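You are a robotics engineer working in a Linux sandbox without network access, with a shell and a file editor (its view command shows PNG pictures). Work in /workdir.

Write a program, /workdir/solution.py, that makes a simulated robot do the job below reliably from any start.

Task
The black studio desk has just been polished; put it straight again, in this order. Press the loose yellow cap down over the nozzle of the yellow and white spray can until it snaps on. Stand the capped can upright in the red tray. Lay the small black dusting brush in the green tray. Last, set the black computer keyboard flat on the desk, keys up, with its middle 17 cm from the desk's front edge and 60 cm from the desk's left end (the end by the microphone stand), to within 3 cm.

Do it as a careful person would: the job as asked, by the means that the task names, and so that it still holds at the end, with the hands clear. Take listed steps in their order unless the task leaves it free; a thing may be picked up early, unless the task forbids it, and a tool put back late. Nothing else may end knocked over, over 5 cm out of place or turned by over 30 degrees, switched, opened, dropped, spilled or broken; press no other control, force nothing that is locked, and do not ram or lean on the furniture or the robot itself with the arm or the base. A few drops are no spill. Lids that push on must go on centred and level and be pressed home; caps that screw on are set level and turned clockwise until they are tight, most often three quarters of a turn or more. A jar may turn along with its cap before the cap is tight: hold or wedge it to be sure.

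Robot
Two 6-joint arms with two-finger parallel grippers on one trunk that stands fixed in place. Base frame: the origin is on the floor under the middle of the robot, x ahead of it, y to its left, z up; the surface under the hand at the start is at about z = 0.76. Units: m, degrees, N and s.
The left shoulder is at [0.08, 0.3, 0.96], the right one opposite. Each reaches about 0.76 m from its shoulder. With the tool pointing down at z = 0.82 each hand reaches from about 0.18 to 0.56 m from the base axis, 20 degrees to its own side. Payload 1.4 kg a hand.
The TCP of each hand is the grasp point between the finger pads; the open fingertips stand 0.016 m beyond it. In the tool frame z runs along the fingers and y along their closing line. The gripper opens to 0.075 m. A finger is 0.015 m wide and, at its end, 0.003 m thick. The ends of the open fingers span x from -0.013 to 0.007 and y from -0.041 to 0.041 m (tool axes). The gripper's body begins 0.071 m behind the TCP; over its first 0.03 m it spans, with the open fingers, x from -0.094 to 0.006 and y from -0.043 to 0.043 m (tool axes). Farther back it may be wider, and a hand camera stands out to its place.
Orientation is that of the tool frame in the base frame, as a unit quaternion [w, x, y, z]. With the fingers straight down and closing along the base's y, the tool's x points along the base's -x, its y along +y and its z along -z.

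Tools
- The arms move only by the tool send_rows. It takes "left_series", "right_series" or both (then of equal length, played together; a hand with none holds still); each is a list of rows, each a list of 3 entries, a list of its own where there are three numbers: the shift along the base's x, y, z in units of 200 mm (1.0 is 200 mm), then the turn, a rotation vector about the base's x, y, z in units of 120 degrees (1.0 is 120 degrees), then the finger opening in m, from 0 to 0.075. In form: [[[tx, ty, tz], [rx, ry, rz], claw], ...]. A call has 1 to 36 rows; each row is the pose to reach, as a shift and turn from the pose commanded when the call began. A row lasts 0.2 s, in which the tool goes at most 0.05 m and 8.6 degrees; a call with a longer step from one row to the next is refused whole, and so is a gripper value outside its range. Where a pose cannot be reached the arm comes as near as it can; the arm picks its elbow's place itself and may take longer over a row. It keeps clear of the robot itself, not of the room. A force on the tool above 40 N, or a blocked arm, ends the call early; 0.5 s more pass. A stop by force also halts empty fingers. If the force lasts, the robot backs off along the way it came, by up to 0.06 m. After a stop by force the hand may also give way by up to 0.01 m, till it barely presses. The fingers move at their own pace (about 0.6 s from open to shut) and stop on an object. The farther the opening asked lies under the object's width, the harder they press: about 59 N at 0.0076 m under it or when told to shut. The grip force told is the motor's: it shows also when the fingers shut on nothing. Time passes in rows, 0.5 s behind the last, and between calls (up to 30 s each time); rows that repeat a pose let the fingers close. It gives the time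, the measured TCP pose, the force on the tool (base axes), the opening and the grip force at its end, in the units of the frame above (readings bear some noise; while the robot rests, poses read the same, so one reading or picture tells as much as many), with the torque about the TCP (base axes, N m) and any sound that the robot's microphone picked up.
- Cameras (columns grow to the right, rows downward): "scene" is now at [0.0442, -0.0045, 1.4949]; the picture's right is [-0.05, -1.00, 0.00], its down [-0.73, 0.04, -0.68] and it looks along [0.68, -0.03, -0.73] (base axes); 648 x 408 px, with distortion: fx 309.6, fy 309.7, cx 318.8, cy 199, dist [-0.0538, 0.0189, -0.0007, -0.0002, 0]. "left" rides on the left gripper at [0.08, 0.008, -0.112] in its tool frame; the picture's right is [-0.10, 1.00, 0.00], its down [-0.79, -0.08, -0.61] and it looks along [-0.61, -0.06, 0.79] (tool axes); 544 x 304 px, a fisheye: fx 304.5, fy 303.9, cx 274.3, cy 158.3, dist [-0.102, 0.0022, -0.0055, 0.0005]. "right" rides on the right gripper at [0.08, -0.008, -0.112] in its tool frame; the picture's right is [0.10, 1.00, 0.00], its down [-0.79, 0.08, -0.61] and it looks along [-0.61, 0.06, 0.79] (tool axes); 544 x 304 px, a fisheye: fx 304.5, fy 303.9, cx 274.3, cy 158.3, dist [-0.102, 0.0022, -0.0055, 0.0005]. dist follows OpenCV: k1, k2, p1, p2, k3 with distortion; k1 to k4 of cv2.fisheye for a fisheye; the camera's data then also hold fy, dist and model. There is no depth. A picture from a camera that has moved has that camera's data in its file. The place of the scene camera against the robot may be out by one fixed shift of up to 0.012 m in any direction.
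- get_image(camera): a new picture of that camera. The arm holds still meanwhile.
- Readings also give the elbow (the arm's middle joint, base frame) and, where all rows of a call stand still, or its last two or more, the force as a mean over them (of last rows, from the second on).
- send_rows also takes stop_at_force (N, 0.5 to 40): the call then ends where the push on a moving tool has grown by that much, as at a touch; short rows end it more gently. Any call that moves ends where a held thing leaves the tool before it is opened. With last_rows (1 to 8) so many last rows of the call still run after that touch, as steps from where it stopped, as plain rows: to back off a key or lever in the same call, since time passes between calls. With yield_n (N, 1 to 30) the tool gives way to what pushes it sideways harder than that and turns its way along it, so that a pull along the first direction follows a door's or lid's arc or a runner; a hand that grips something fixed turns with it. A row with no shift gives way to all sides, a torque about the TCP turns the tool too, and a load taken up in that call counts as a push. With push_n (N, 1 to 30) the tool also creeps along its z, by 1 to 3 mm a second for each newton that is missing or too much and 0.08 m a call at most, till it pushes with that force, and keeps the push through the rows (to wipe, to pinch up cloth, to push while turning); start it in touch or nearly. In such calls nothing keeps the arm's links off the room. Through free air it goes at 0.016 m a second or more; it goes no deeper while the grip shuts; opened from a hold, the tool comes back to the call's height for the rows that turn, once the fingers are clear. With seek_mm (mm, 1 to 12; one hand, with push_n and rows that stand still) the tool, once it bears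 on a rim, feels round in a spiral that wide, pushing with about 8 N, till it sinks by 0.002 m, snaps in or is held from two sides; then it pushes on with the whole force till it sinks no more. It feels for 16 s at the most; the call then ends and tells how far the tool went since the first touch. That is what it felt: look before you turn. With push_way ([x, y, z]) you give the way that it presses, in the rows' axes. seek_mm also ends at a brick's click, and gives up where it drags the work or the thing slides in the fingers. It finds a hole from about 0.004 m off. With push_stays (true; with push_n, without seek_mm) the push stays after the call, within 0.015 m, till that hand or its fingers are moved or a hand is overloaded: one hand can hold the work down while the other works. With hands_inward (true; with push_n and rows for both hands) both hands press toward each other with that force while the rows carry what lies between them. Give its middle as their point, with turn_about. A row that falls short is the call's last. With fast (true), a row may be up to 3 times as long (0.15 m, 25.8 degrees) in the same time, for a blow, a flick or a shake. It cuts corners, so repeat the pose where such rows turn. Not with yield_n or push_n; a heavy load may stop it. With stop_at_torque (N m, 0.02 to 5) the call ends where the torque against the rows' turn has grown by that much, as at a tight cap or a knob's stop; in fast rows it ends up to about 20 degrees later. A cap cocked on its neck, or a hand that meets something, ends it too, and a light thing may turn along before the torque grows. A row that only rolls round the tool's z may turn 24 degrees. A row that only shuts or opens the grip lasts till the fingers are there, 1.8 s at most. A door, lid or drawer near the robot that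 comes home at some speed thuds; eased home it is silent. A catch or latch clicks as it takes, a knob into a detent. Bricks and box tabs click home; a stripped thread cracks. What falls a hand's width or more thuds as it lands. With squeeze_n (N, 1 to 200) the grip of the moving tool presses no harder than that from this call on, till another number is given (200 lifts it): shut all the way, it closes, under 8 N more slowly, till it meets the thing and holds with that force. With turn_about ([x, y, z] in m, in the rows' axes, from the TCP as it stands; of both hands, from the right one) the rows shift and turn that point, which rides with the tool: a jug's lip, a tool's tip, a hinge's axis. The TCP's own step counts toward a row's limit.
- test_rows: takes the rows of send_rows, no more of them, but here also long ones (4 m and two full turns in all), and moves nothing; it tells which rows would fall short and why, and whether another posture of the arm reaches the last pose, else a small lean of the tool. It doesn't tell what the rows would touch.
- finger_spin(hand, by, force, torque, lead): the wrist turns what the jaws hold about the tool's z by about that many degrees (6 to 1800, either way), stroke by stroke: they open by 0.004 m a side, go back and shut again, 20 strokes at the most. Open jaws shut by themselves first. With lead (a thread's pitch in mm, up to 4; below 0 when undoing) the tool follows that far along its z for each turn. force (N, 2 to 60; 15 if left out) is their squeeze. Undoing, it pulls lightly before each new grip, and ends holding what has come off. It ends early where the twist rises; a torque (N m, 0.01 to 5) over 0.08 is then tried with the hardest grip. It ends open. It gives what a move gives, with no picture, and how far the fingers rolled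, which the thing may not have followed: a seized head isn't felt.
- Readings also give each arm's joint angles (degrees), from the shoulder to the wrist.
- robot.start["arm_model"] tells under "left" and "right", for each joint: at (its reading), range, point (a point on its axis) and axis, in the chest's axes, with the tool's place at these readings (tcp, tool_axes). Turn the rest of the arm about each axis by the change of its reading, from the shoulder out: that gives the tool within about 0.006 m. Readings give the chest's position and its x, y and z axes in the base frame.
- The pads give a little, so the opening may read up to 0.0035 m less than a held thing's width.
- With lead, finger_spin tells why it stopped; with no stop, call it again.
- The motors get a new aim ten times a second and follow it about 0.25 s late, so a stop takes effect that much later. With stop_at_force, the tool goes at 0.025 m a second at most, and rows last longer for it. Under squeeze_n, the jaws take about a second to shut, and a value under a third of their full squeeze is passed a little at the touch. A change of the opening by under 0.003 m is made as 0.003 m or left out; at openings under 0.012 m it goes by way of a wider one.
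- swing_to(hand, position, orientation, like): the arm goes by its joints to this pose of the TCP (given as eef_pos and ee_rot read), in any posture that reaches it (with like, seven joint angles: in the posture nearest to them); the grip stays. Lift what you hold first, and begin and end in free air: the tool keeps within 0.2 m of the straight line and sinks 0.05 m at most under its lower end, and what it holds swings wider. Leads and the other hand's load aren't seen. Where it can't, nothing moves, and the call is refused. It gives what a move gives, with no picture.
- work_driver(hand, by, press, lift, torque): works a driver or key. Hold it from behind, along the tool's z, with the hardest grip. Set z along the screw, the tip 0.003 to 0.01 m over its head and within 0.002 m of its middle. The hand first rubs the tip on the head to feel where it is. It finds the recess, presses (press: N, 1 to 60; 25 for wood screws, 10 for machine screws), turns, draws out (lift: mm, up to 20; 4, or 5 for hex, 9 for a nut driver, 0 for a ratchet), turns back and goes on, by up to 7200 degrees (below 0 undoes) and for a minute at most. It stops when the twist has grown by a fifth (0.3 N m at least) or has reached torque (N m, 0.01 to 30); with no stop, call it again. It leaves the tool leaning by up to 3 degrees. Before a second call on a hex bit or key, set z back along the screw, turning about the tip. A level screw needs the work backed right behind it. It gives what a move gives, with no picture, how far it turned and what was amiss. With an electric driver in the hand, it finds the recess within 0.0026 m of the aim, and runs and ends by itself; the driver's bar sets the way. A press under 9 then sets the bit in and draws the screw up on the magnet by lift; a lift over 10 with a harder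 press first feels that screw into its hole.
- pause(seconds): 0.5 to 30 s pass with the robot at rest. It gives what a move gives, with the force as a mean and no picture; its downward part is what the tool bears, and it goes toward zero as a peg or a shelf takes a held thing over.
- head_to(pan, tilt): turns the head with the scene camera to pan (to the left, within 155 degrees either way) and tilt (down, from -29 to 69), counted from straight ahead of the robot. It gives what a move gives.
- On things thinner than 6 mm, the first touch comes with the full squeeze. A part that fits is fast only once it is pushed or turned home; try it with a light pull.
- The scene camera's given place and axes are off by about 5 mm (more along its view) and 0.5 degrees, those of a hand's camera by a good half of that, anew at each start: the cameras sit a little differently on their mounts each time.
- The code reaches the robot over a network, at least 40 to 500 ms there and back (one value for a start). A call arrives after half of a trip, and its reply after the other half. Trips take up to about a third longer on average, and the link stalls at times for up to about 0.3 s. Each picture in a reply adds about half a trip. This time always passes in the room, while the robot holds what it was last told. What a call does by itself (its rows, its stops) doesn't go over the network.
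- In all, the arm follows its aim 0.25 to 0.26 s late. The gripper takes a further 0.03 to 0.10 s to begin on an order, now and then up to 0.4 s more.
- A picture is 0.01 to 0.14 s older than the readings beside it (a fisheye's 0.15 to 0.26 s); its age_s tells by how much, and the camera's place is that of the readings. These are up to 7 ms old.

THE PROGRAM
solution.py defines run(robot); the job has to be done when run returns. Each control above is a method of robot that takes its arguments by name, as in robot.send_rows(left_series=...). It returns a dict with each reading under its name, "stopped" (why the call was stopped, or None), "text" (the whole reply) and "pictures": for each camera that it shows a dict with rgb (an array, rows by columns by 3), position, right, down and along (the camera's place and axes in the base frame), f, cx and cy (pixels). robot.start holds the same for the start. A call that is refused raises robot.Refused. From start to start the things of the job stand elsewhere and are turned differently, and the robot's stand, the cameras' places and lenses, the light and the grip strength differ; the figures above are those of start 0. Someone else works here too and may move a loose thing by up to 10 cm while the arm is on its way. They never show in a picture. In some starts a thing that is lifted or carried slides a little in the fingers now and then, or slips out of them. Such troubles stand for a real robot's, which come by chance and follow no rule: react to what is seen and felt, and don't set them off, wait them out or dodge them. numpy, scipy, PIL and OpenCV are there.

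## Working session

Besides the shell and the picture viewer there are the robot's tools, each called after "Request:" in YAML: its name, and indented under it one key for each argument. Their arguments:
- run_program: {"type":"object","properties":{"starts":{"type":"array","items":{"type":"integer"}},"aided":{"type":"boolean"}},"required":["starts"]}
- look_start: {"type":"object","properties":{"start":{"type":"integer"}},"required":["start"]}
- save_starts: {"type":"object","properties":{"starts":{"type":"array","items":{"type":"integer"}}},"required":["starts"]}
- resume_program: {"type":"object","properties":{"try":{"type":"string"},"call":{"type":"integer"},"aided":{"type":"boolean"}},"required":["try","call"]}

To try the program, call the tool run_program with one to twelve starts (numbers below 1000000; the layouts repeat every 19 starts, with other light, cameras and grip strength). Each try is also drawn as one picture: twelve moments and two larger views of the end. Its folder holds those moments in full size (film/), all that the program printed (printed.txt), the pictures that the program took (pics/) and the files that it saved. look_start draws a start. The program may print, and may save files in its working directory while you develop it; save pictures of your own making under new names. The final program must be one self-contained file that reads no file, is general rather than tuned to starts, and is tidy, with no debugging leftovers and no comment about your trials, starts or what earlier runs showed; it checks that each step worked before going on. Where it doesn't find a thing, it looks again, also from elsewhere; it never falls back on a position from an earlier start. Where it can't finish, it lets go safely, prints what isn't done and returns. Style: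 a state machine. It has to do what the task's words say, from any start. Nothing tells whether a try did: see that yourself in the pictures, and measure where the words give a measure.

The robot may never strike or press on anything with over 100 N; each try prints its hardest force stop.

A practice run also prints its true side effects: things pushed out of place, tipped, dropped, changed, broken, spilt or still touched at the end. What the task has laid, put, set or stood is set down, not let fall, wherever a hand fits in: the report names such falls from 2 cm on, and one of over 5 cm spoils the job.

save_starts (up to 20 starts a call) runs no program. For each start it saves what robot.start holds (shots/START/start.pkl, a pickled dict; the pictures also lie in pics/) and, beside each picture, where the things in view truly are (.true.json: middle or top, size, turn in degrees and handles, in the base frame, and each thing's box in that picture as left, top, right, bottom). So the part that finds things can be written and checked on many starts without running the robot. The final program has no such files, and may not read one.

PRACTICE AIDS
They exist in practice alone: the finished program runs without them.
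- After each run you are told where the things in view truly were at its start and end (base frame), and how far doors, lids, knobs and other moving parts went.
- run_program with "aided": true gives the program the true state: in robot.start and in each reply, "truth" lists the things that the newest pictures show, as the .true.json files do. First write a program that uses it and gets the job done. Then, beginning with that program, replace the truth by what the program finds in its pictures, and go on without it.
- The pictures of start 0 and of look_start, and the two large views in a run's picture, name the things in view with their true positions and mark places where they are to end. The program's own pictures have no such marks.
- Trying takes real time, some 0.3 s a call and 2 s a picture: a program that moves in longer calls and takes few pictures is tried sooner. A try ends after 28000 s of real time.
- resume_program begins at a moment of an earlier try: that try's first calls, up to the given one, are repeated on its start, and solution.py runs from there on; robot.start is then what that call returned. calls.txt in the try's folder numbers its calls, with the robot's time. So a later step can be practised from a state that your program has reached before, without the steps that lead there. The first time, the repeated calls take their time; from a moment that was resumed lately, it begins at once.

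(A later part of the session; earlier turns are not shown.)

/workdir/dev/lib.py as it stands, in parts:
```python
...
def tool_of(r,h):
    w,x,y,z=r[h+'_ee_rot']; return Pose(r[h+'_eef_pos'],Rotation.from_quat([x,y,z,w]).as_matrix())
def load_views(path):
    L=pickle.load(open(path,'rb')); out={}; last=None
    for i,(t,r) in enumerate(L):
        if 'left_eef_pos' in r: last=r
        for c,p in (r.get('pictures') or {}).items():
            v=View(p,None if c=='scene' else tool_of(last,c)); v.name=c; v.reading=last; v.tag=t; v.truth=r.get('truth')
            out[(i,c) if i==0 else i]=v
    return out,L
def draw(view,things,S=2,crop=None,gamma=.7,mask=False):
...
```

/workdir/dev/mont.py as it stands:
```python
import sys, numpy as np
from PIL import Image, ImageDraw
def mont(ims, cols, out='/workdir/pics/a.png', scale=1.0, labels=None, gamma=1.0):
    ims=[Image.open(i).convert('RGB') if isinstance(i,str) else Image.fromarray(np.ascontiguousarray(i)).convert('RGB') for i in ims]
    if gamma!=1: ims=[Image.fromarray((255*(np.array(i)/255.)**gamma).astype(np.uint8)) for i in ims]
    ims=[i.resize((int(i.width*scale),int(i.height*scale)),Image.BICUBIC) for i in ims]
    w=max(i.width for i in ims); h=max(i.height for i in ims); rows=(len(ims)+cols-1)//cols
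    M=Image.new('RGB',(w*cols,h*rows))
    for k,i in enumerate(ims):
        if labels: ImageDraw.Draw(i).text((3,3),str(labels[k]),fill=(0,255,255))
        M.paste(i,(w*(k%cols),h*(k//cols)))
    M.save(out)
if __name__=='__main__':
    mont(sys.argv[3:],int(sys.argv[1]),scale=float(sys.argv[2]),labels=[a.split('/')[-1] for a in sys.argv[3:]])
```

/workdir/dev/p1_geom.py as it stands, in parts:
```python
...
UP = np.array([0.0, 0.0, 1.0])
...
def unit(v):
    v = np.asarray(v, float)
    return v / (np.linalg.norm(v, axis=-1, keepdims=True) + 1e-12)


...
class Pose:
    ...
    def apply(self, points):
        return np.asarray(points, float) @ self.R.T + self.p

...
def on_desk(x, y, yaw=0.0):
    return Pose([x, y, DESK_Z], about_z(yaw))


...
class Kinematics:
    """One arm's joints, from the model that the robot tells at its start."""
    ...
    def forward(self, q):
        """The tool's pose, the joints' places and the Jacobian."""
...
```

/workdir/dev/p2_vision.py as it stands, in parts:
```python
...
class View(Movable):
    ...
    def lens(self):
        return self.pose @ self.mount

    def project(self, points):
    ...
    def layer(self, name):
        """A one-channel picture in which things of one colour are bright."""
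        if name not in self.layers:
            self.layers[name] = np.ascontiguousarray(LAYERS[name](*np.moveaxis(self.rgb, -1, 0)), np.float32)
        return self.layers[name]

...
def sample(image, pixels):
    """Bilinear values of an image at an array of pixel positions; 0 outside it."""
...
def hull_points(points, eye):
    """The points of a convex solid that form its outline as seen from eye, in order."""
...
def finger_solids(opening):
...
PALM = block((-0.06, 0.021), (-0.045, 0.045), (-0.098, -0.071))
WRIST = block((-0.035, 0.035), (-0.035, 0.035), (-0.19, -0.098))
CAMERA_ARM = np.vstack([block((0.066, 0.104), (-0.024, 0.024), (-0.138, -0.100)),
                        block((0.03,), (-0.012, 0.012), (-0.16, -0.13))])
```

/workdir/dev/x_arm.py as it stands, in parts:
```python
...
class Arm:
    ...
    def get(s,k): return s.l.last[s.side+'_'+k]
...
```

View /workdir/pics/a.png

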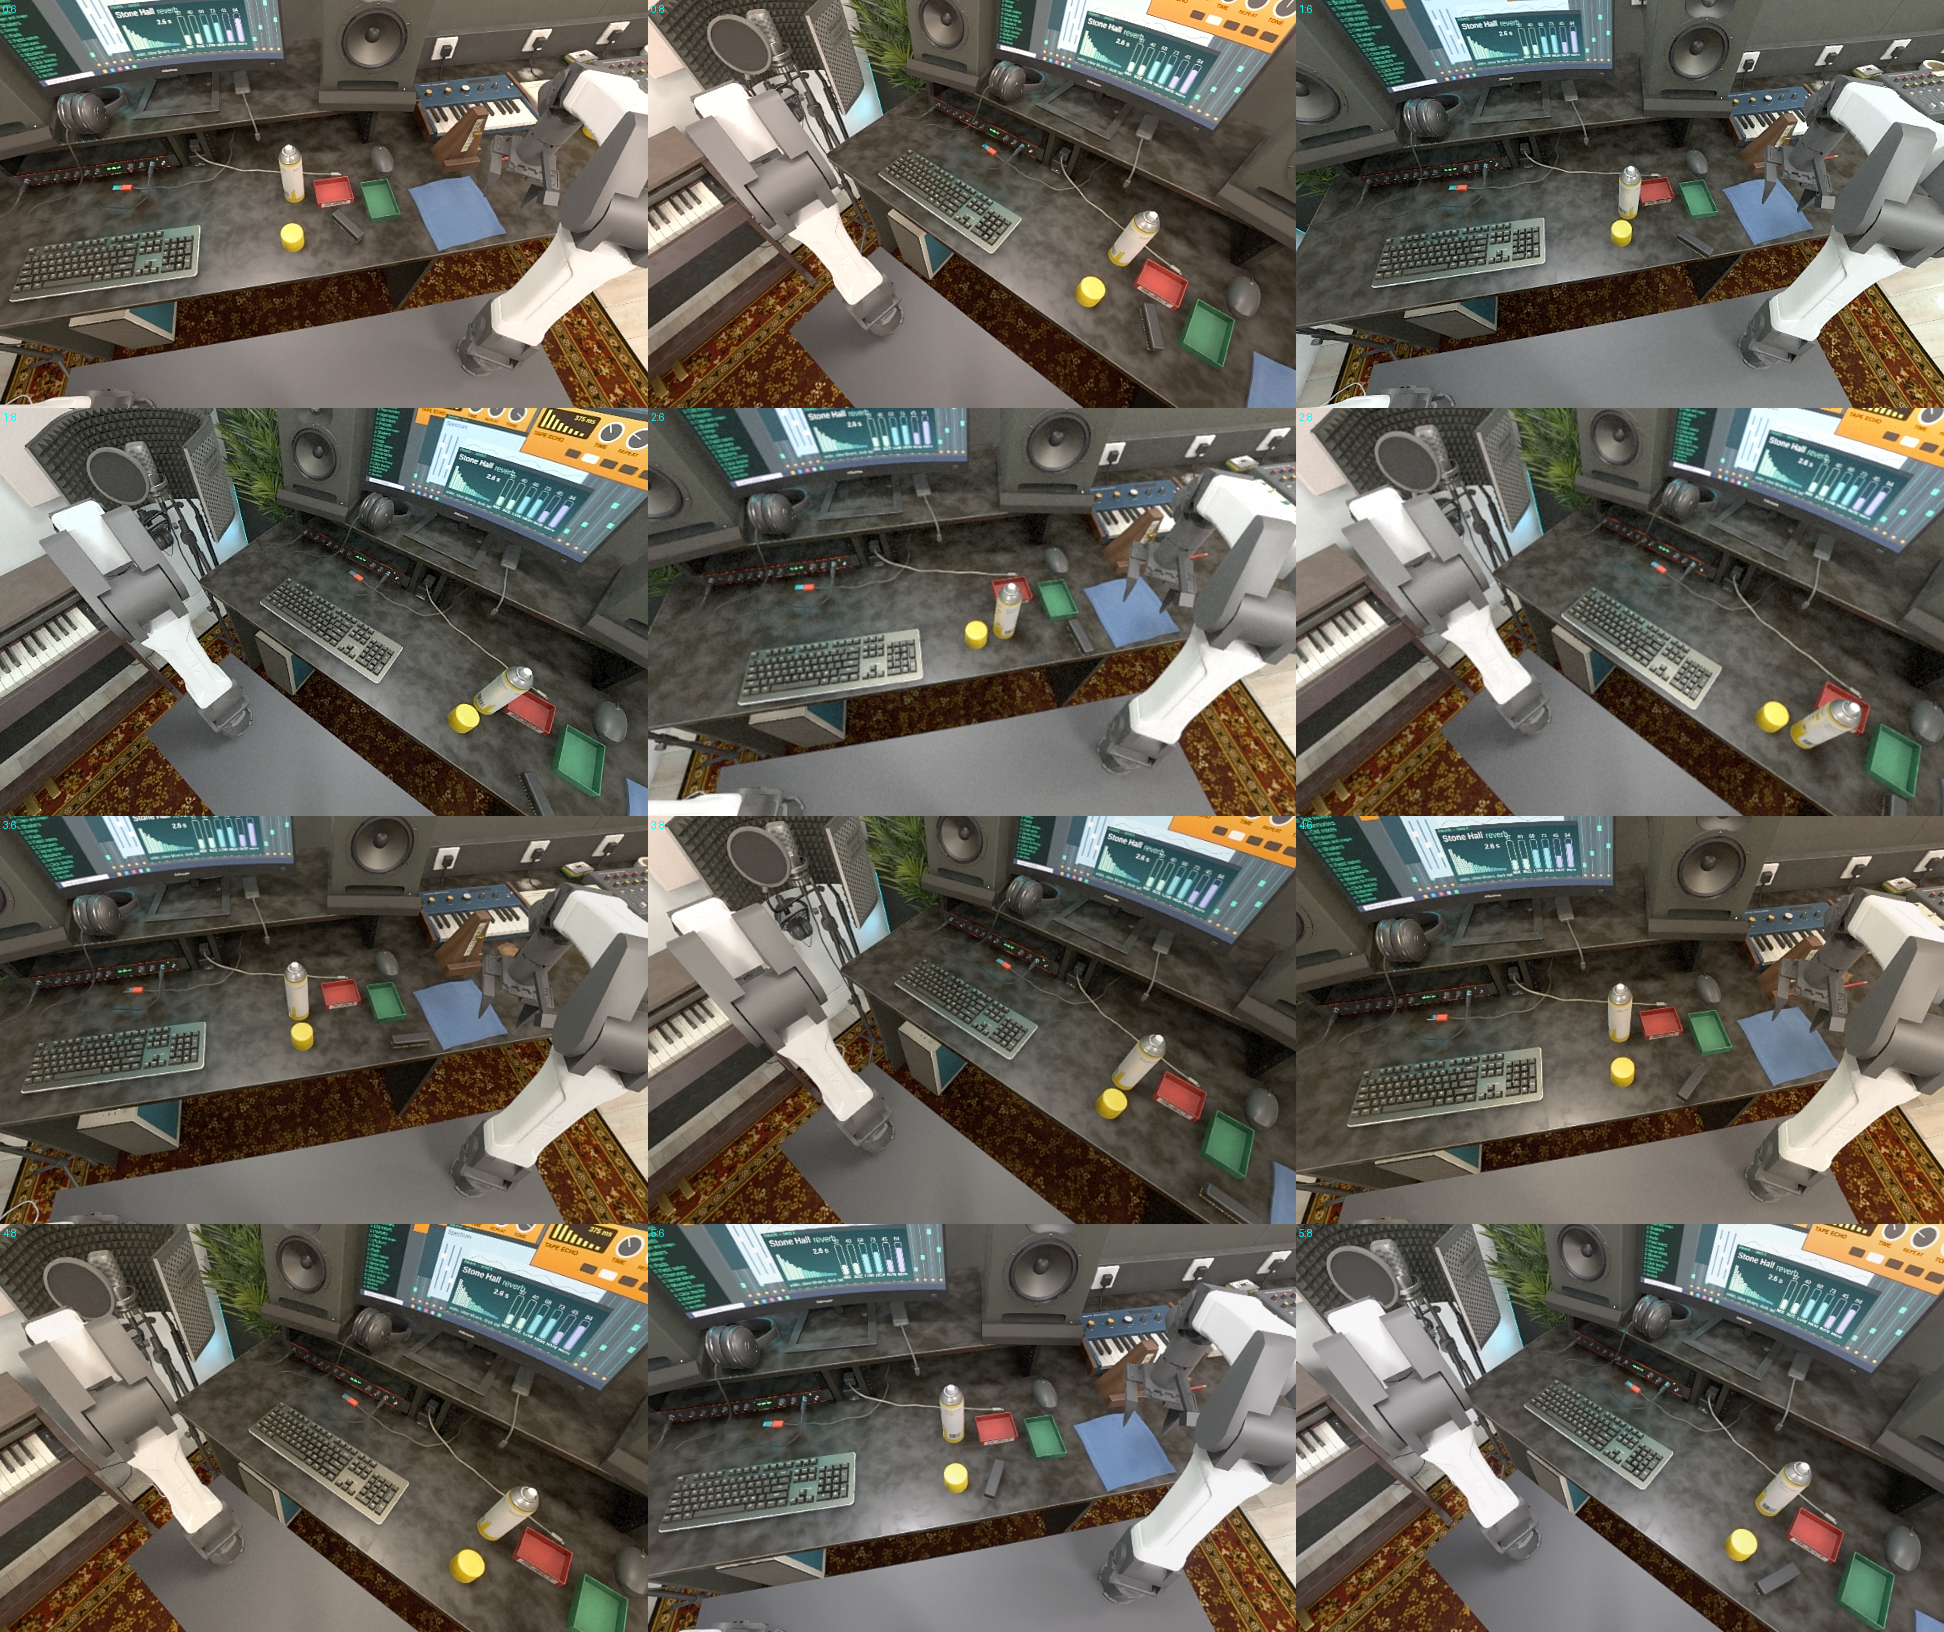

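```bash
cd /workdir/dev; cat > t12.py <<'E'
from lib import *
V,L=load_views(f'../runs/007_start0/log.pkl')
ks=[k for k in V if not isinstance(k,tuple) and V[k].name=='left']
ims=[]
for k in ks:
    v=V[k]; T=tool_of(v.reading,'right')
    im=draw(v,[],2,gamma=.55)
    for s,c in [(f,(255,0,0)) for f in finger_solids(v.reading['right_grip_width'])]+[(PALM,(0,255,0)),(WRIST,(0,255,255)),(CAMERA_ARM,(255,0,255))]:
        ring=hull_points(T.apply(s),v.lens.p)
        if ring is None: continue
        ring=np.concatenate(np.linspace(ring,np.roll(ring,-1,0),6,axis=1))
        cv2.polylines(im,[(v.project(ring)*2).astype(np.int32)],True,c,1)
    ims.append(im); print(k,T.p,T.yaw,v.lens.p)
mont([ims[0],ims[1],ims[3],ims[4]],2,scale=.9)
E
python t12.py
```

```text
15 [ 0.3291 -0.131   1.0028] -179.65623494823737 [0.3139 0.237  1.1088]
17 [ 0.3292 -0.1309  1.0028] -179.88632657300118 [0.3138 0.237  1.1089]
20 [ 0.3304 -0.1299  0.9975] -100.71074927415505 [0.3138 0.2368 1.1091]
22 [ 0.3305 -0.1295  0.9977] -100.3000940564479 [0.3139 0.2368 1.1091]
24 [ 0.3307 -0.1293  0.9978] -100.13926551540044 [0.3139 0.2367 1.1092]
```

View /workdir/pics/a.png

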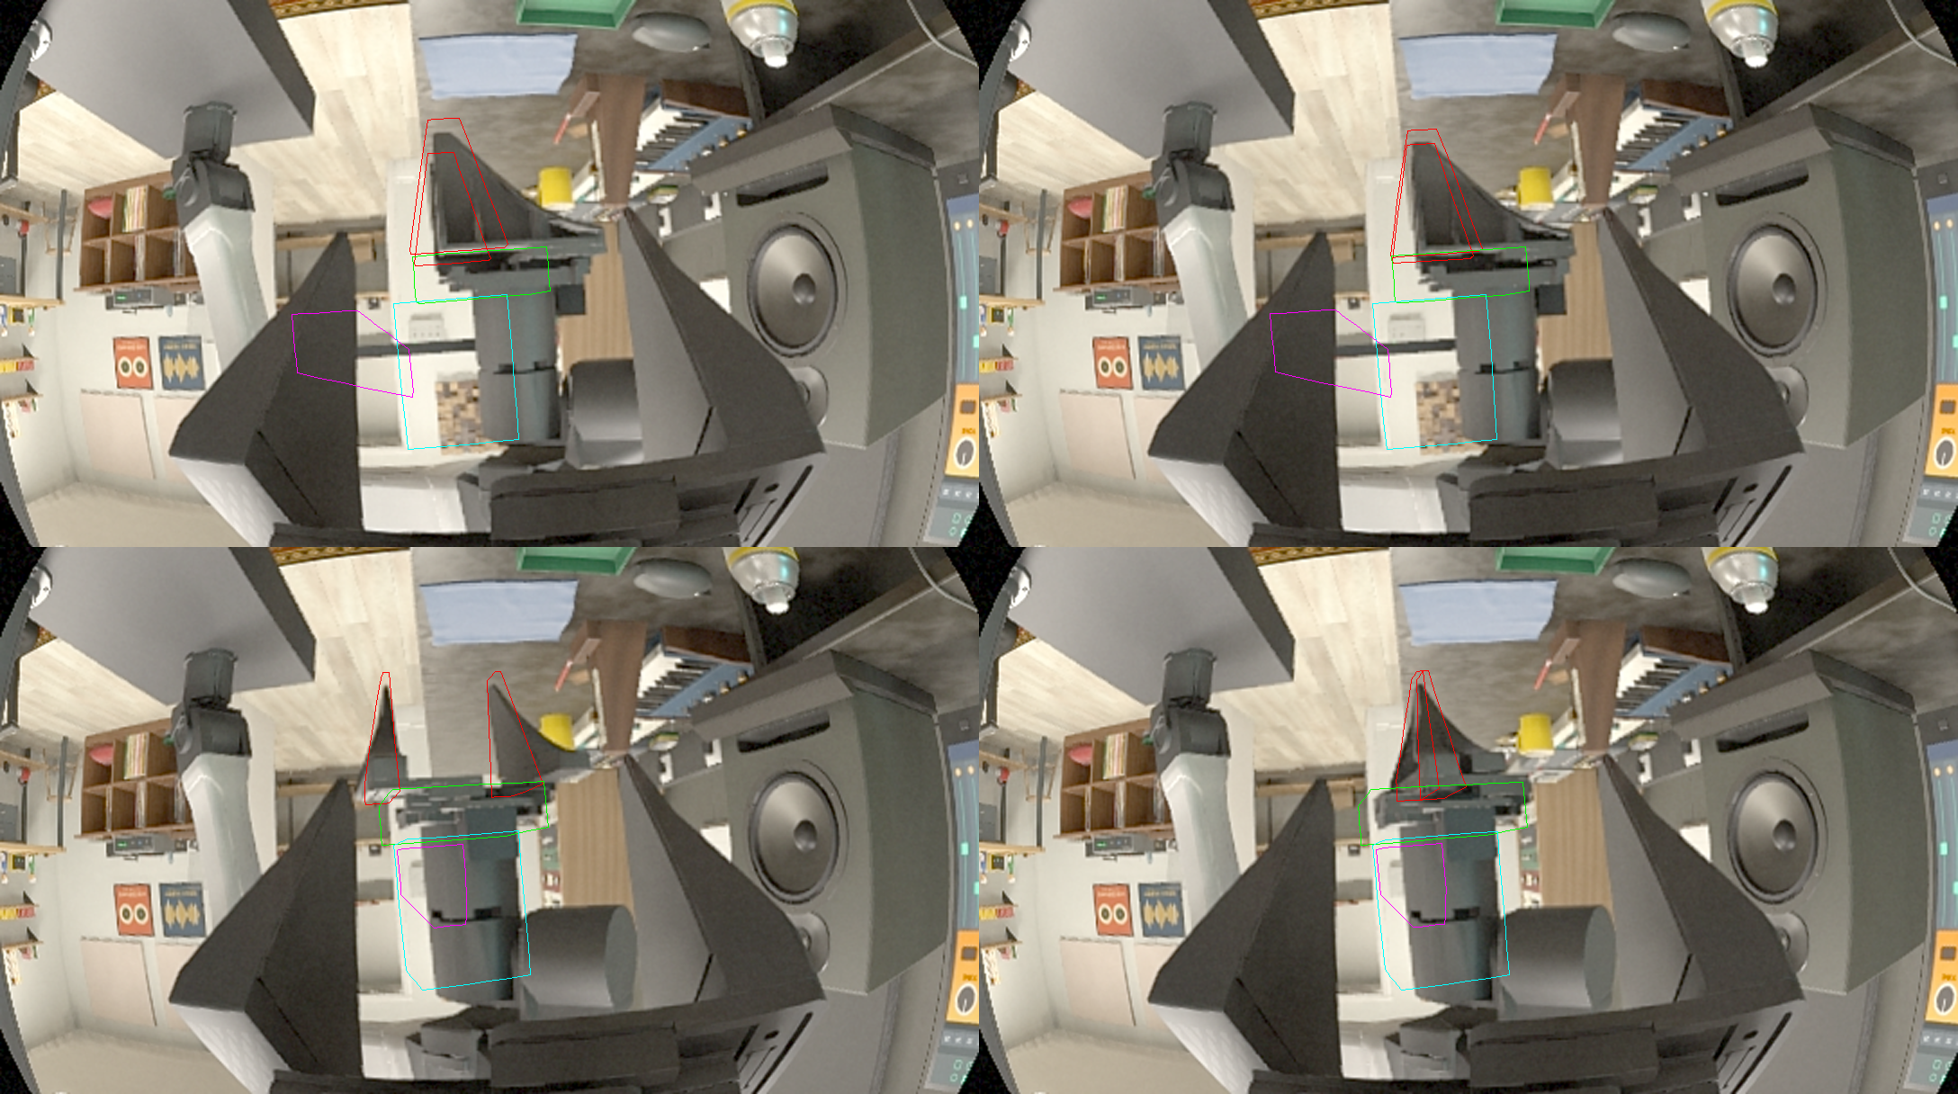

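```bash
cd /workdir/dev; cat e1.py | head -60; cat > t13.py <<'E'
from lib import *
def tr(T,n):
    return [t for t in T if t['name']==n and 'centre' in t][0]
ims=[];lab=[]
for s in (0,1,2,3,4,5,6,7,10,13,16,17):
    V,L=load_views(f'../runs/007_start{s}/log.pkl')
    v=V[6]; b=tr(v.truth,'dusting brush')
    u=v.project(np.array(b['centre'])).round().astype(int)
    ims.append(v.rgb[u[1]-32:u[1]+32,u[0]-40:u[0]+40].astype(np.uint8)); lab.append(f"{s} {b['yaw']}")
mont(ims,4,labels=lab,gamma=.6,scale=5)
E
python t13.py
```

```text
def run(robot):
    b=Bot(robot)
    b.go('right',[.2,-.3,.88],tool_rot(0,0))
    b.go('left',[.2,.3,.88],tool_rot(0,0))
    b.call('head_to',pan=0,tilt=55); b.pic('scene')
    b.call('head_to',pan=-15,tilt=55); b.pic('scene')
    b.call('head_to',pan=35,tilt=50); b.pic('scene')
    b.call('head_to',pan=55,tilt=42); b.pic('scene')
    b.call('head_to',pan=0,tilt=55)
    b.go('right',[.3,-.25,.95],tool_rot(10,10)); b.pic('right')
    b.go('right',[.36,-.15,.95],tool_rot(25,15)); b.pic('right')
    b.go('right',[.36,-.06,.88],tool_rot(35,20)); b.pic('right')
    b.go('right',[.36,-.04,.82],tool_rot(40,35)); b.pic('right')
    b.go('right',[.42,-.09,.92],tool_rot(30,40)); b.pic('right')
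    b.go('right',[.48,-.06,.94],tool_rot(30,45)); b.pic('right')
    b.go('right',[.48,-.06,1.0],tool_rot(30,35))
    b.go('right',[.53,-.03,.99],tool_rot(30,35)); b.pic('right'); b.pic('scene')
    b.go('right',[.45,-.2,1.0],tool_rot(15,15))
    b.go('right',[.48,-.2,.9],tool_rot(15,10)); b.pic('right')
    b.go('right',[.48,-.25,.85],tool_rot(0,0)); b.pic('right')
    b.go('right',[.41,-.145,.88],tool_rot(31,0)); b.pic('right')
    b.go('right',[.36,-.2,.84],tool_rot(0,20)); b.pic('right')
    b.go('right',[.36,-.3,.85],tool_rot(90,10)); b.pic('right')
    b.go('right',[.2,-.3,.88],tool_rot(0,0))
    b.go('left',[.3,.3,.92],tool_rot(0,0))
    b.go('left',[.35,.12,.9],tool_rot(-40,20)); b.pic('left')
    b.go('left',[.42,.1,.92],tool_rot(-40,45)); b.pic('left')
    b.go('left',[.3,.4,.85],tool_rot(0,10)); b.pic('left')
    b.go('left',[.3,.25,.82],tool_rot(0,25)); b.pic('left')
    b.save()
```

View /workdir/pics/a.png

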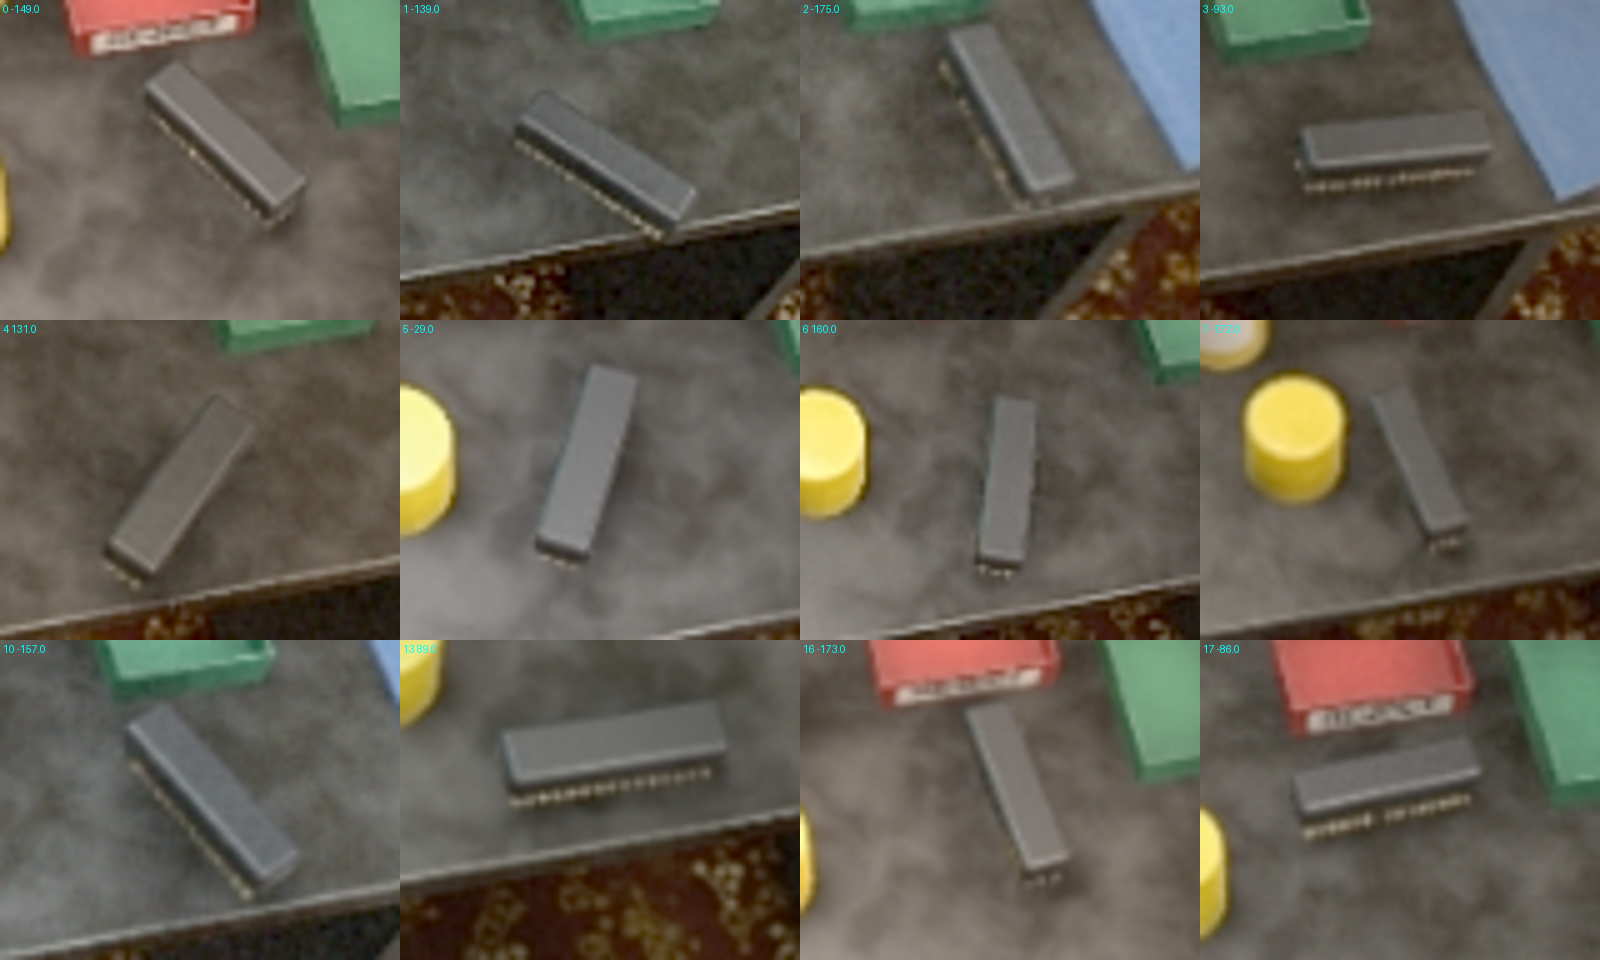

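```bash
cd /workdir/dev; cat > t14.py <<'E'
from lib import *
def tr(T,n):
    return [t for t in T if t['name']==n and 'centre' in t][0]
ims=[];lab=[]
for s in (0,1,2,5,10,16):
    V,L=load_views(f'../runs/007_start{s}/log.pkl')
    v=V[8]; b=tr(v.truth,'computer keyboard'); d=tr(v.truth,'studio desk')
    X,Y=np.meshgrid(np.arange(.7,.15,-.0016),np.arange(1.05,0,-.0016),indexing='ij')
    im=sample(v.rgb,v.project(np.stack([X,Y,X*0+.76],-1))).astype(np.uint8)
    fx,ly=d['centre'][0]-.41,d['centre'][1]+1.4275
    cv2.circle(im,(int((1.05-ly)/.0016),int((.7-fx)/.0016)),3,(0,255,0),1)
    ims.append(im); lab.append(f"{s} {b['centre']}")
mont(ims,3,labels=lab,gamma=.6,scale=1)
import glob
print('start front left | cap? can | brush | keyboard | goal shift, r left end')
for s in range(19):
    T=json.load(open(glob.glob(f'../shots/{s}/pics/*scene*.true.json')[0]))
    T=T if isinstance(T,list) else T['things']
    try:
        d=tr(T,'studio desk'); fx,ly=d['centre'][0]-.41,d['centre'][1]+1.4275
        c=tr(T,'furniture polish can')['centre']; k=tr(T,'computer keyboard')['centre']
        try: b=tr(T,'dusting brush')
        except: b=dict(centre=[0,0,0],yaw=0)
        print(s,round(fx,3),round(ly,3),'can',c[:2],'brush-red',(np.array(b['centre'][:2])-[fx+.23,ly-1.035]).round(3),b['yaw'],'kb',k[:2],(np.array([fx+.17,ly-.6])-k[:2]).round(3),round(np.hypot(k[0]-.06,k[1]+.23-.3),3))
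    except Exception as e: print(s,e)
E
python t14.py
```

```text
start front left | cap? can | brush | keyboard | goal shift, r left end
0 0.3 0.905 can [0.547, -0.022] brush-red [-0.117 -0.016] -149.0 kb [0.418, 0.46] [ 0.052 -0.155] 0.529
1 0.3 0.805 can [0.481, -0.136] brush-red [-0.194 -0.06 ] -139.0 kb [0.429, 0.331] [ 0.041 -0.126] 0.452
2 0.3 0.805 can [0.415, -0.179] brush-red [-0.181 -0.138] -175.0 kb [0.384, 0.269] [ 0.086 -0.064] 0.38
3 0.35 0.856 can [0.544, -0.053] brush-red [-0.186 -0.147] -93.0 kb [0.483, 0.425] [ 0.037 -0.169] 0.552
4 0.25 0.805 can [0.474, -0.115] brush-red [-0.185 -0.029] 131.0 kb [0.393, 0.314] [ 0.027 -0.108] 0.413
5 0.25 0.856 can [0.489, -0.066] brush-red [-0.146  0.037] -29.0 kb [0.406, 0.415] [ 0.014 -0.159] 0.489
6 0.25 0.856 can [0.503, -0.048] brush-red [-0.164  0.026] 160.0 kb [0.319, 0.378] [ 0.101 -0.122] 0.402
7 0.35 0.805 can [0.551, -0.072] brush-red [-0.157  0.061] -172.0 kb [0.534, 0.359] [-0.014 -0.153] 0.555
8 0.25 0.856 can [0.467, -0.065] brush-red [-0.171 -0.078] -137.0 kb [0.394, 0.339] [ 0.026 -0.083] 0.429
9 0.3 0.856 can [0.554, -0.055] brush-red [-0.126 -0.003] -52.0 kb [0.367, 0.354] [ 0.103 -0.098] 0.418
10 0.3 0.856 can [0.433, -0.151] brush-red [-0.178 -0.103] -157.0 kb [0.355, 0.22] [0.115 0.036] 0.331
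11 0.3 0.805 can [0.492, -0.075] brush-red [-0.151  0.011] 117.0 kb [0.392, 0.298] [ 0.078 -0.092] 0.403
12 0.3 0.905 can [0.503, 0.024] brush-red [-0.148  0.03 ] -132.0 kb [0.369, 0.373] [ 0.101 -0.068] 0.433
13 0.3 0.805 can [0.514, -0.046] brush-red [-0.196  0.037] 89.0 kb [0.379, 0.208] [ 0.091 -0.002] 0.348
14 0.3 0.856 can [0.493, -0.048] brush-red [-0.191 -0.118] 37.0 kb [0.368, 0.332] [ 0.102 -0.076] 0.404
15 0.25 0.856 can [0.494, -0.065] brush-red [-0.183 -0.05 ] 37.0 kb [0.365, 0.353] [ 0.055 -0.097] 0.416
16 0.25 0.905 can [0.456, 0.004] brush-red [-0.112 -0.011] -173.0 kb [0.352, 0.474] [ 0.068 -0.168] 0.498
17 0.35 0.856 can [0.529, 0.002] brush-red [-0.093  0.009] -86.0 kb [0.471, 0.355] [ 0.049 -0.099] 0.5
18 0.3 0.805 can [0.553, -0.06] brush-red [-0.132 -0.031] 159.0 kb [0.366, 0.203] [0.104 0.003] 0.334
```

View /workdir/pics/a.png

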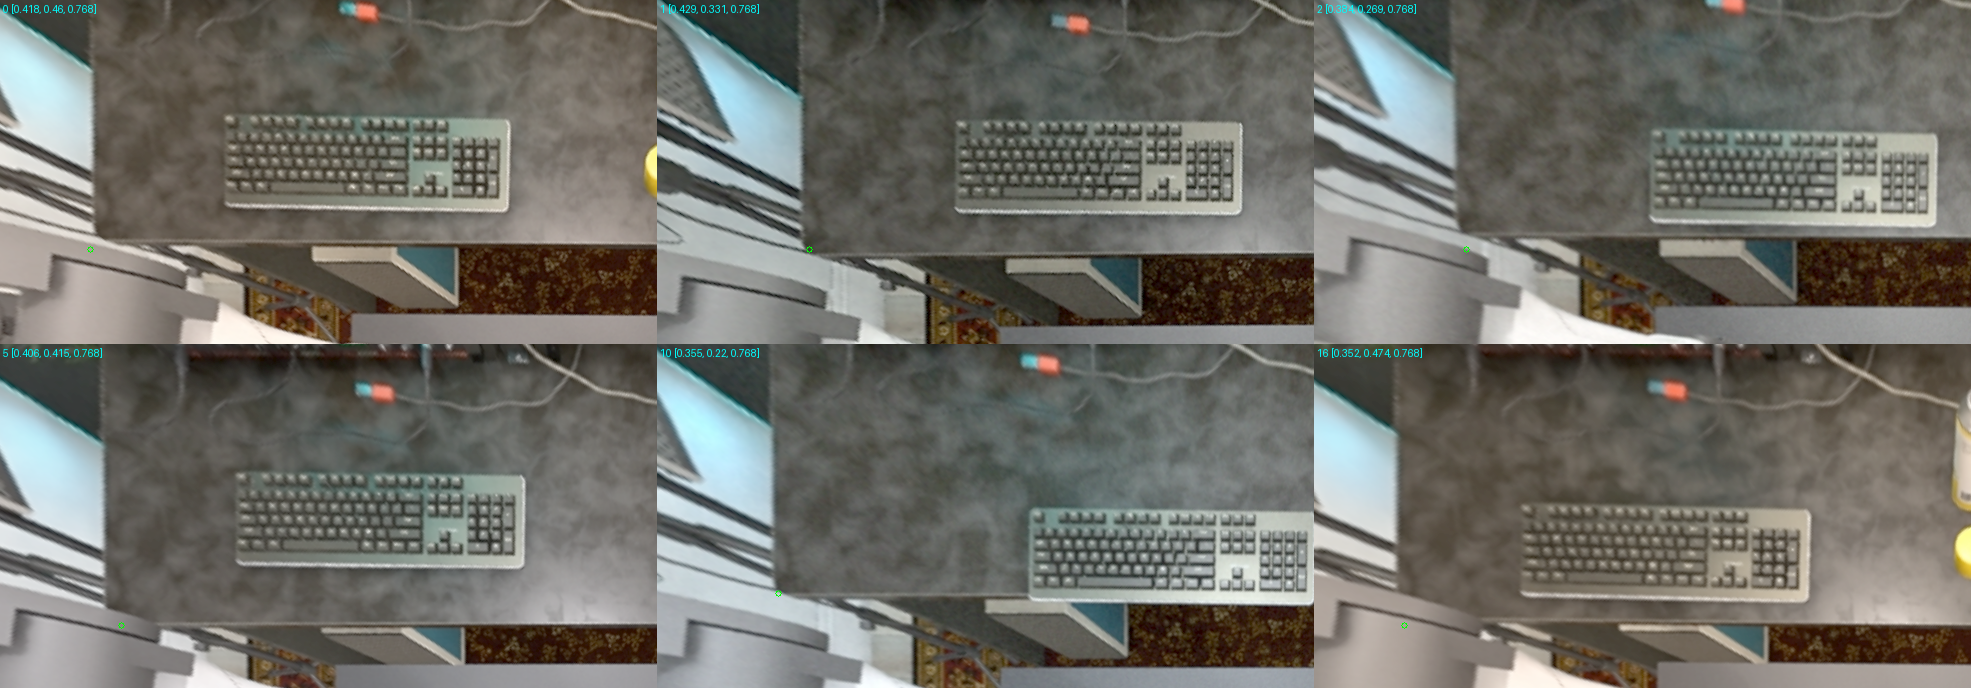

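```bash
cd /workdir/dev; cat > t15.py <<'E'
from lib import *
import re
for run in ('004_start0','007_start0','007_start1','007_start2'):
    L=pickle.load(open(f'../runs/{run}/log.pkl','rb')); st=L[0][1]
    K={s:Kinematics(st['arm_model'][s],np.array(st['chest position'])) for s in('left','right')}
    prev={s:np.array(st[s+'_joint angles'])[K[s].keep] for s in K}
    print(run)
    for line in open(f'../runs/{run}/printed.txt'):
        m=re.match(r'(\d+) (\S+) .*?off \[(.*?)\]',line)
        if not m: continue
        r=L[int(m[1])][1]; off=np.array(m[3].split(),float); off=np.r_[off[:3]/1000,np.radians(off[3:])]
        q={s:np.array(r[s+'_joint angles'])[K[s].keep] for s in K}
        s=max(K,key=lambda s:np.abs(q[s]-prev[s]).max()+(.2 if s=='right' else 0))
        T,_,J=K[s].forward(q[s])
        print(m[1],m[2],s[0],'moved',(q[s]-prev[s]).round(1),'cmd-q',(-np.degrees(np.linalg.solve(J,off))).round(2))
        prev=q
E
python t15.py | cut -c1-150 | head -70; head -c 1500 ../runs/004_start0/printed.txt
```

```text
004_start0
2 go r moved [ 26.2 -16.6   6.9  -4.8   0.    1.5] cmd-q [ 0.2  -0.37 -0.13  0.14  0.27  0.34]
4 go r moved [ 16.3   9.4  16.4 -47.8   3.3  -1.3] cmd-q [ 0.17  0.7   0.13 -0.21  0.23 -0.09]
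6 go r moved [ 0.2 12.9 -2.7 -9.5  0.1  0.1] cmd-q [ 0.09  0.77 -0.46 -0.58  0.16  0.24]
7 trim r moved [ 0.   0.8 -0.3 -0.9  0.1  0.2] cmd-q [ 0.2   0.8  -0.78 -0.22  0.29  0.29]
8 trim r moved [ 0.   0.1 -0.6  0.1  0.   0.1] cmd-q [ 0.18  0.63 -0.26 -0.29  0.23  0.18]
9 trim r moved [0.  0.  0.  0.2 0.  0. ] cmd-q [ 0.23  0.53 -0.07 -0.03  0.32  0.17]
11 trim r moved [0.2 0.  0.  0.4 0.3 0. ] cmd-q [0.14 0.34 0.06 0.11 0.04 0.15]
12 grip r moved [ 0.2  0.1 -0.1  0.4  0.3  0. ] cmd-q [-0.02  0.37  0.12 -0.26 -0.12  0.18]
14 go r moved [ -0.1 -12.7 -10.7  24.4  -0.3  -0.1] cmd-q [-0.11 -0.57 -0.68  0.26 -0.2   0.01]
16 go r moved [-11.8   0.4 -10.3  11.7  -0.3  -1.1] cmd-q [-0.39  0.95 -1.4   0.68 -0.4  -0.33]
18 go r moved [ -0.2  -0.4 -12.4  12.4  -0.4  -0.1] cmd-q [-0.39 -0.76 -0.49  0.32 -0.34 -0.24]
19 go r moved [ -0.4  35.2 -61.7  24.7  -0.2  -0.1] cmd-q [-0.14  4.82 -8.4   4.59 -0.28 -0.35]
20 trim r moved [-0.2 -2.1  9.9 -5.1 -0.3 -0.4] cmd-q [ 0.06 -1.37  0.66 -1.02  0.13  0.22]
22 trim r moved [  0.   -5.6  15.5 -11.9   0.1   0. ] cmd-q [ 0.08 -2.74  1.69 -1.85  0.27  0.03]
23 trim r moved [ 0.  -2.5  2.3 -1.9  0.1  0. ] cmd-q [ 0.11 -1.24 -0.46 -0.34  0.29 -0.08]
26 trim r moved [ 0.1 -1.1  4.9 -4.4  0.1 -0.5] cmd-q [ 0.18 -1.16 -0.26 -0.56  0.64  0.24]
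27 trim r moved [ 0.1  0.1 -0.1  0.1  0.5  0.1] cmd-q [ 0.09 -1.16  0.   -0.94  0.16  0.25]
29 down r moved [ 0.   0.   1.1 -1.1  0.   0. ] cmd-q [ 0.07 -1.22  0.38 -1.03  0.13  0.24]
31 down r moved [-0.1 -0.2  1.8 -1.4  0.1  0. ] cmd-q [ 0.16 -1.36  0.14 -0.87  0.2   0.31]
33 down r moved [ 0.2 -0.4  1.2 -1.3  0.1  0.1] cmd-q [ 0.01 -1.12  0.47 -1.    0.15  0.28]
35 down r moved [ 0.  -0.2  0.6 -1.3  0.   0. ] cmd-q [ 0.04 -1.    1.19 -0.99  0.22  0.26]
37 down r moved [ 0.  -0.9  1.8 -1.4  0.   0. ] cmd-q [-0.01 -0.12  0.46 -0.52  0.03  0.23]
39 down r moved [-0.1 -0.4  1.  -1.8  0.   0. ] cmd-q [ 0.05  0.07  0.89 -0.    0.17  0.18]
41 down r moved [ 0.  -0.4  1.1 -1.3  0.   0. ] cmd-q [0.16 0.43 1.05 0.07 0.32 0.34]
43 down r moved [ 0.   0.   0.6 -1.6  0.   0. ] cmd-q [0.11 0.49 1.41 0.76 0.16 0.28]
45 down r moved [ 0.   0.   0.8 -1.8  0.   0. ] cmd-q [0.13 0.49 1.74 1.42 0.32 0.28]
48 trim r moved [ 0.  -0.1  0.   0.   0.   0. ] cmd-q [0.12 0.51 1.71 1.43 0.32 0.28]
49 up r moved [ 0.   1.  -7.3 10.7 -0.1  0. ] cmd-q [ 0.08  0.41 -1.32  0.21  0.15  0.25]
007_start0
007_start1
007_start2
2 go t 2.9 [ 0.3602 -0.1506  0.9474] off [ 0.2 -0.6 -2.6 -0.   0.4  0.2] F [1.9, 0.5, 0.8] w 0.0751 0.1
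3   error [ 0.2  0.7 -1.  -2.   0.1  2.5]
4 go t 4.8 [ 0.3813 -0.0165  0.8553] off [ 1.3  0.5  5.3  0.6 -0.3 -0.1] F [-0.6, -0.3, 2.4] w 0.0751 0.1
5   error [ 1.7 -1.5 -2.  -2.   0.3  2.2]
6 go t 6.5 [ 0.398  -0.0024  0.7924] off [-2.  -2.4  2.4 -0.2  0.2  0.2] F [-1.3, -1.4, 0.7] w 0.0751 0.1
7 trim t 7.5 [ 0.3998 -0.0009  0.7893] off [-2.1 -3.3  1.7 -0.1  0.2  0.2] F [-1.7, -1.8, 2.0] w 0.0751 0.0
    left [ 0.2  0.9  0.7 -0.1  0.   0.1]
8 trim t 8.4 [0.402  0.0019 0.7912] off [-0.1 -1.4  2.9  0.1 -0.   0.1] F [-2.7, -2.3, 0.8] w 0.0751 0.0
    left [-2.  -1.9 -1.2 -0.3  0.2  0. ]
9 trim t 9.4 [0.4015 0.0013 0.7907] off [ 1.4 -0.1  3.6  0.4 -0.2  0.1] F [-2.0, -1.2, 1.5] w 0.0751 0.0
    left [-1.5 -1.3 -0.7 -0.2  0.1  0. ]
10   error [ 1.7 -2.2 -1.6 -2.  -0.1  2.2]
11 trim t 10.5 [0.4007 0.0005 0.7895] off [ 2.1  0.4  3.1  0.3 -0.4 -0. ] F [-1.4, -2.0, 1.0] w 0.0751 0.1
    left [-0.7 -0.5  0.5  0.1  0.2  0.1]
12 grip t 13.5 [0.3995 0.0005 0.7894] off [ 0.9  0.4  3.  -0.  -0.3  0.1] F [-1.0, -2.0, 1.0] w 0.0543 11.2
cap [0.4001 0.0033 0.7596] [-0.0355 -0.0302  0.9989] (np.float64(0.6249999999921875), np.float64(0.94))
14 go t 15.2 [ 0.3975 -0.002   0.9023] off [-2.5 -2.  -7.8 -0.8  0.6  0. ] F [0.3, -0.7, -1.6] w 0.054 11.1
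15   error [ 2.4 -2.2 -2.  -2.3  0.8  1.8]
   cap [0.3985 0.0012 0.8718] [-1.4 -1.7] in hand [13.9647  1.7624 27.216 ] [0.62 0.9 ] [0.77 1.  ] sd [1
```

```bash
cd /workdir/dev; cat >> lib.py <<'E'
def tr(T,n):
    c=[t for t in T if t['name']==n and 'centre' in t]
    return c[0] if c else None
def true_things(T):
    out={}
    d=tr(T,'studio desk')
    if d:
        fx,ly=d['centre'][0]-.41,d['centre'][1]+1.4275
        out['corner']=on_desk(fx,ly); out['red']=on_desk(fx+.23,ly-1.035,-90); out['green']=on_desk(fx+.18,ly-1.155,0)
    for k,n in dict(can='furniture polish can',brush='dusting brush',keyboard='computer keyboard',cap='lid').items():
        t=tr(T,n)
        if t: out[k]=on_desk(*t['centre'][:2],t.get('yaw',0))
    return out
E
cat > t16.py <<'E'
from lib import *
for s in (0,1,2,3,4,5,6,7,10,13,16,17):
    V,L=load_views(f'../runs/007_start{s}/log.pkl')
    v=V[6]; T=true_things(v.truth)
    def at(p): return sample(cv2.blur(v.rgb,(3,3)),v.project(np.array([p])))[0]
    X,Y=np.meshgrid(np.linspace(.03,.2,30),np.linspace(-.88,-.83,10)); D=T['corner'].apply(np.c_[X.ravel(),Y.ravel(),0*X.ravel()]); dp=v.project(D)
    row=[f'{s:2d}']
    for name,p in (('green',T['green'].p),('red',T['red'].p+[0,-.025,0])):
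        px=v.project(p[None]); row.append(f"{name} {sample(v.layer(name),px)[0]:.0f}/{np.percentile(sample(v.layer(name),dp),80):.0f}")
    e=unit((v.lens.p-T['can'].p)*[1,1,0])*.0278
    zs=np.array([.01,.03,.05,.08,.11,.14,.1575,.17]); px=v.project(T['can'].p+e+zs[:,None]*UP)
    row.append(f"can pale {sample(v.layer('pale'),px).round()} yish {sample(v.layer('yellowish'),px).round()} desk {np.percentile(sample(v.layer('pale'),dp),80):.0f} {np.percentile(sample(v.layer('yellowish'),dp),80):.0f}")
    px=v.project(np.array([T['corner'].p+[.1,-.905,.04]])); row.append(f"cap {sample(v.layer('yellow'),px).round()} {sample(v.layer('yellowish'),px).round()}")
    row.append(f"brush {at(T['brush'].p+[0,0,.034]).round()}")
    print(*row)
E
python t16.py
```

```text
 0 green 76/0 red 141/18 can pale [ 57. 113. 150. 160. 168. 176. 178. 171.] yish [ 31. 124.  44.  23.  24.  25.  26.  81.] desk 107 20 cap [109.] [99.] brush [43. 37. 30.]
 1 green 87/5 red 120/2 can pale [109. 132. 144. 167. 180. 173. 156. 134.] yish [146. 104.  69.  25.  34.  28.  92.  30.] desk 85 13 cap [145.] [136.] brush [59. 60. 58.]
 2 green 85/2 red 18/5 can pale [ 48.  48.  93. 150. 164. 166. 168. 155.] yish [ 25.  25. 102.  18.  15.  17.  17.  17.] desk 99 15 cap [145.] [159.] brush [72. 73. 72.]
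 3 green 79/0 red 128/12 can pale [ 39. 117. 152. 161. 166. 166. 164. 123.] yish [104. 101.  23.  29.  33.  31.  34.  96.] desk 78 23 cap [146.] [133.] brush [58. 54. 49.]
 4 green 79/0 red 127/19 can pale [115. 159. 162. 164. 166. 157. 124. 118.] yish [117.  27.  26.  29.  31.  33. 105.  40.] desk 88 31 cap [157.] [135.] brush [61. 56. 47.]
 5 green 80/0 red 125/8 can pale [ 46. 122. 118. 167. 172. 181. 159. 185.] yish [ 23. 123.  15.   7.   6.  11.  13.  62.] desk 117 11 cap [100.] [94.] brush [80. 78. 78.]
 6 green 78/0 red 132/12 can pale [113. 115. 119. 155. 160. 124. 149. 191.] yish [124. 155. 125.  26.  31.  43.  85.  23.] desk 91 18 cap [142.] [123.] brush [70. 67. 63.]
 7 green 78/0 red 130/14 can pale [ 43.  96. 133. 135. 137. 140. 138. 115.] yish [56. 98. 28. 25. 25. 27. 33. 81.] desk 67 25 cap [149.] [131.] brush [58. 56. 52.]
10 green 87/9 red 0/0 can pale [122. 139. 147. 178. 158. 143. 172. 148.] yish [129. 167. 126.   0.  31.  37.  79.  27.] desk 147 4 cap [130.] [120.] brush [58. 62. 64.]
13 green 85/4 red 101/1 can pale [ 53.  42.  99. 110. 144. 148. 153. 153.] yish [ 16.  32. 150. 140.  19.  17.  17.  17.] desk 83 17 cap [127.] [150.] brush [46. 41. 31.]
16 green 75/0 red 137/18 can pale [ 70. 143.  84. 181. 184. 170. 187. 138.] yish [77. 81. 25. 23. 26. 27. 38. 90.] desk 120 20 cap [113.] [103.] brush [82. 77. 71.]
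17 green 79/1 red 126/23 can pale [ 44. 124. 122. 182. 188. 194. 169. 181.] yish [ 22. 124.  25.  22.  24.  28.  26.  72.] desk 99 95 cap [145.] [131.] brush [69. 67. 63.]
```

```bash
cd /workdir/dev; cat > t17.py <<'E'
from lib import *
ims=[];lab=[]
for s,k in ((0,8),(13,8),(2,8),(13,6)):
    V,L=load_views(f'../runs/007_start{s}/log.pkl')
    v=V[k]; T=true_things(v.truth)
    u=v.project(T['keyboard'].p[None])[0].round().astype(int); u[0]=max(u[0],110)
    ims.append(v.rgb[u[1]-70:u[1]+70,u[0]-110:u[0]+110].astype(np.uint8)); lab.append(f"{s}")
mont(ims,2,labels=lab,gamma=.7,scale=4)
E
python t17.py
```

```text
(no output)
```

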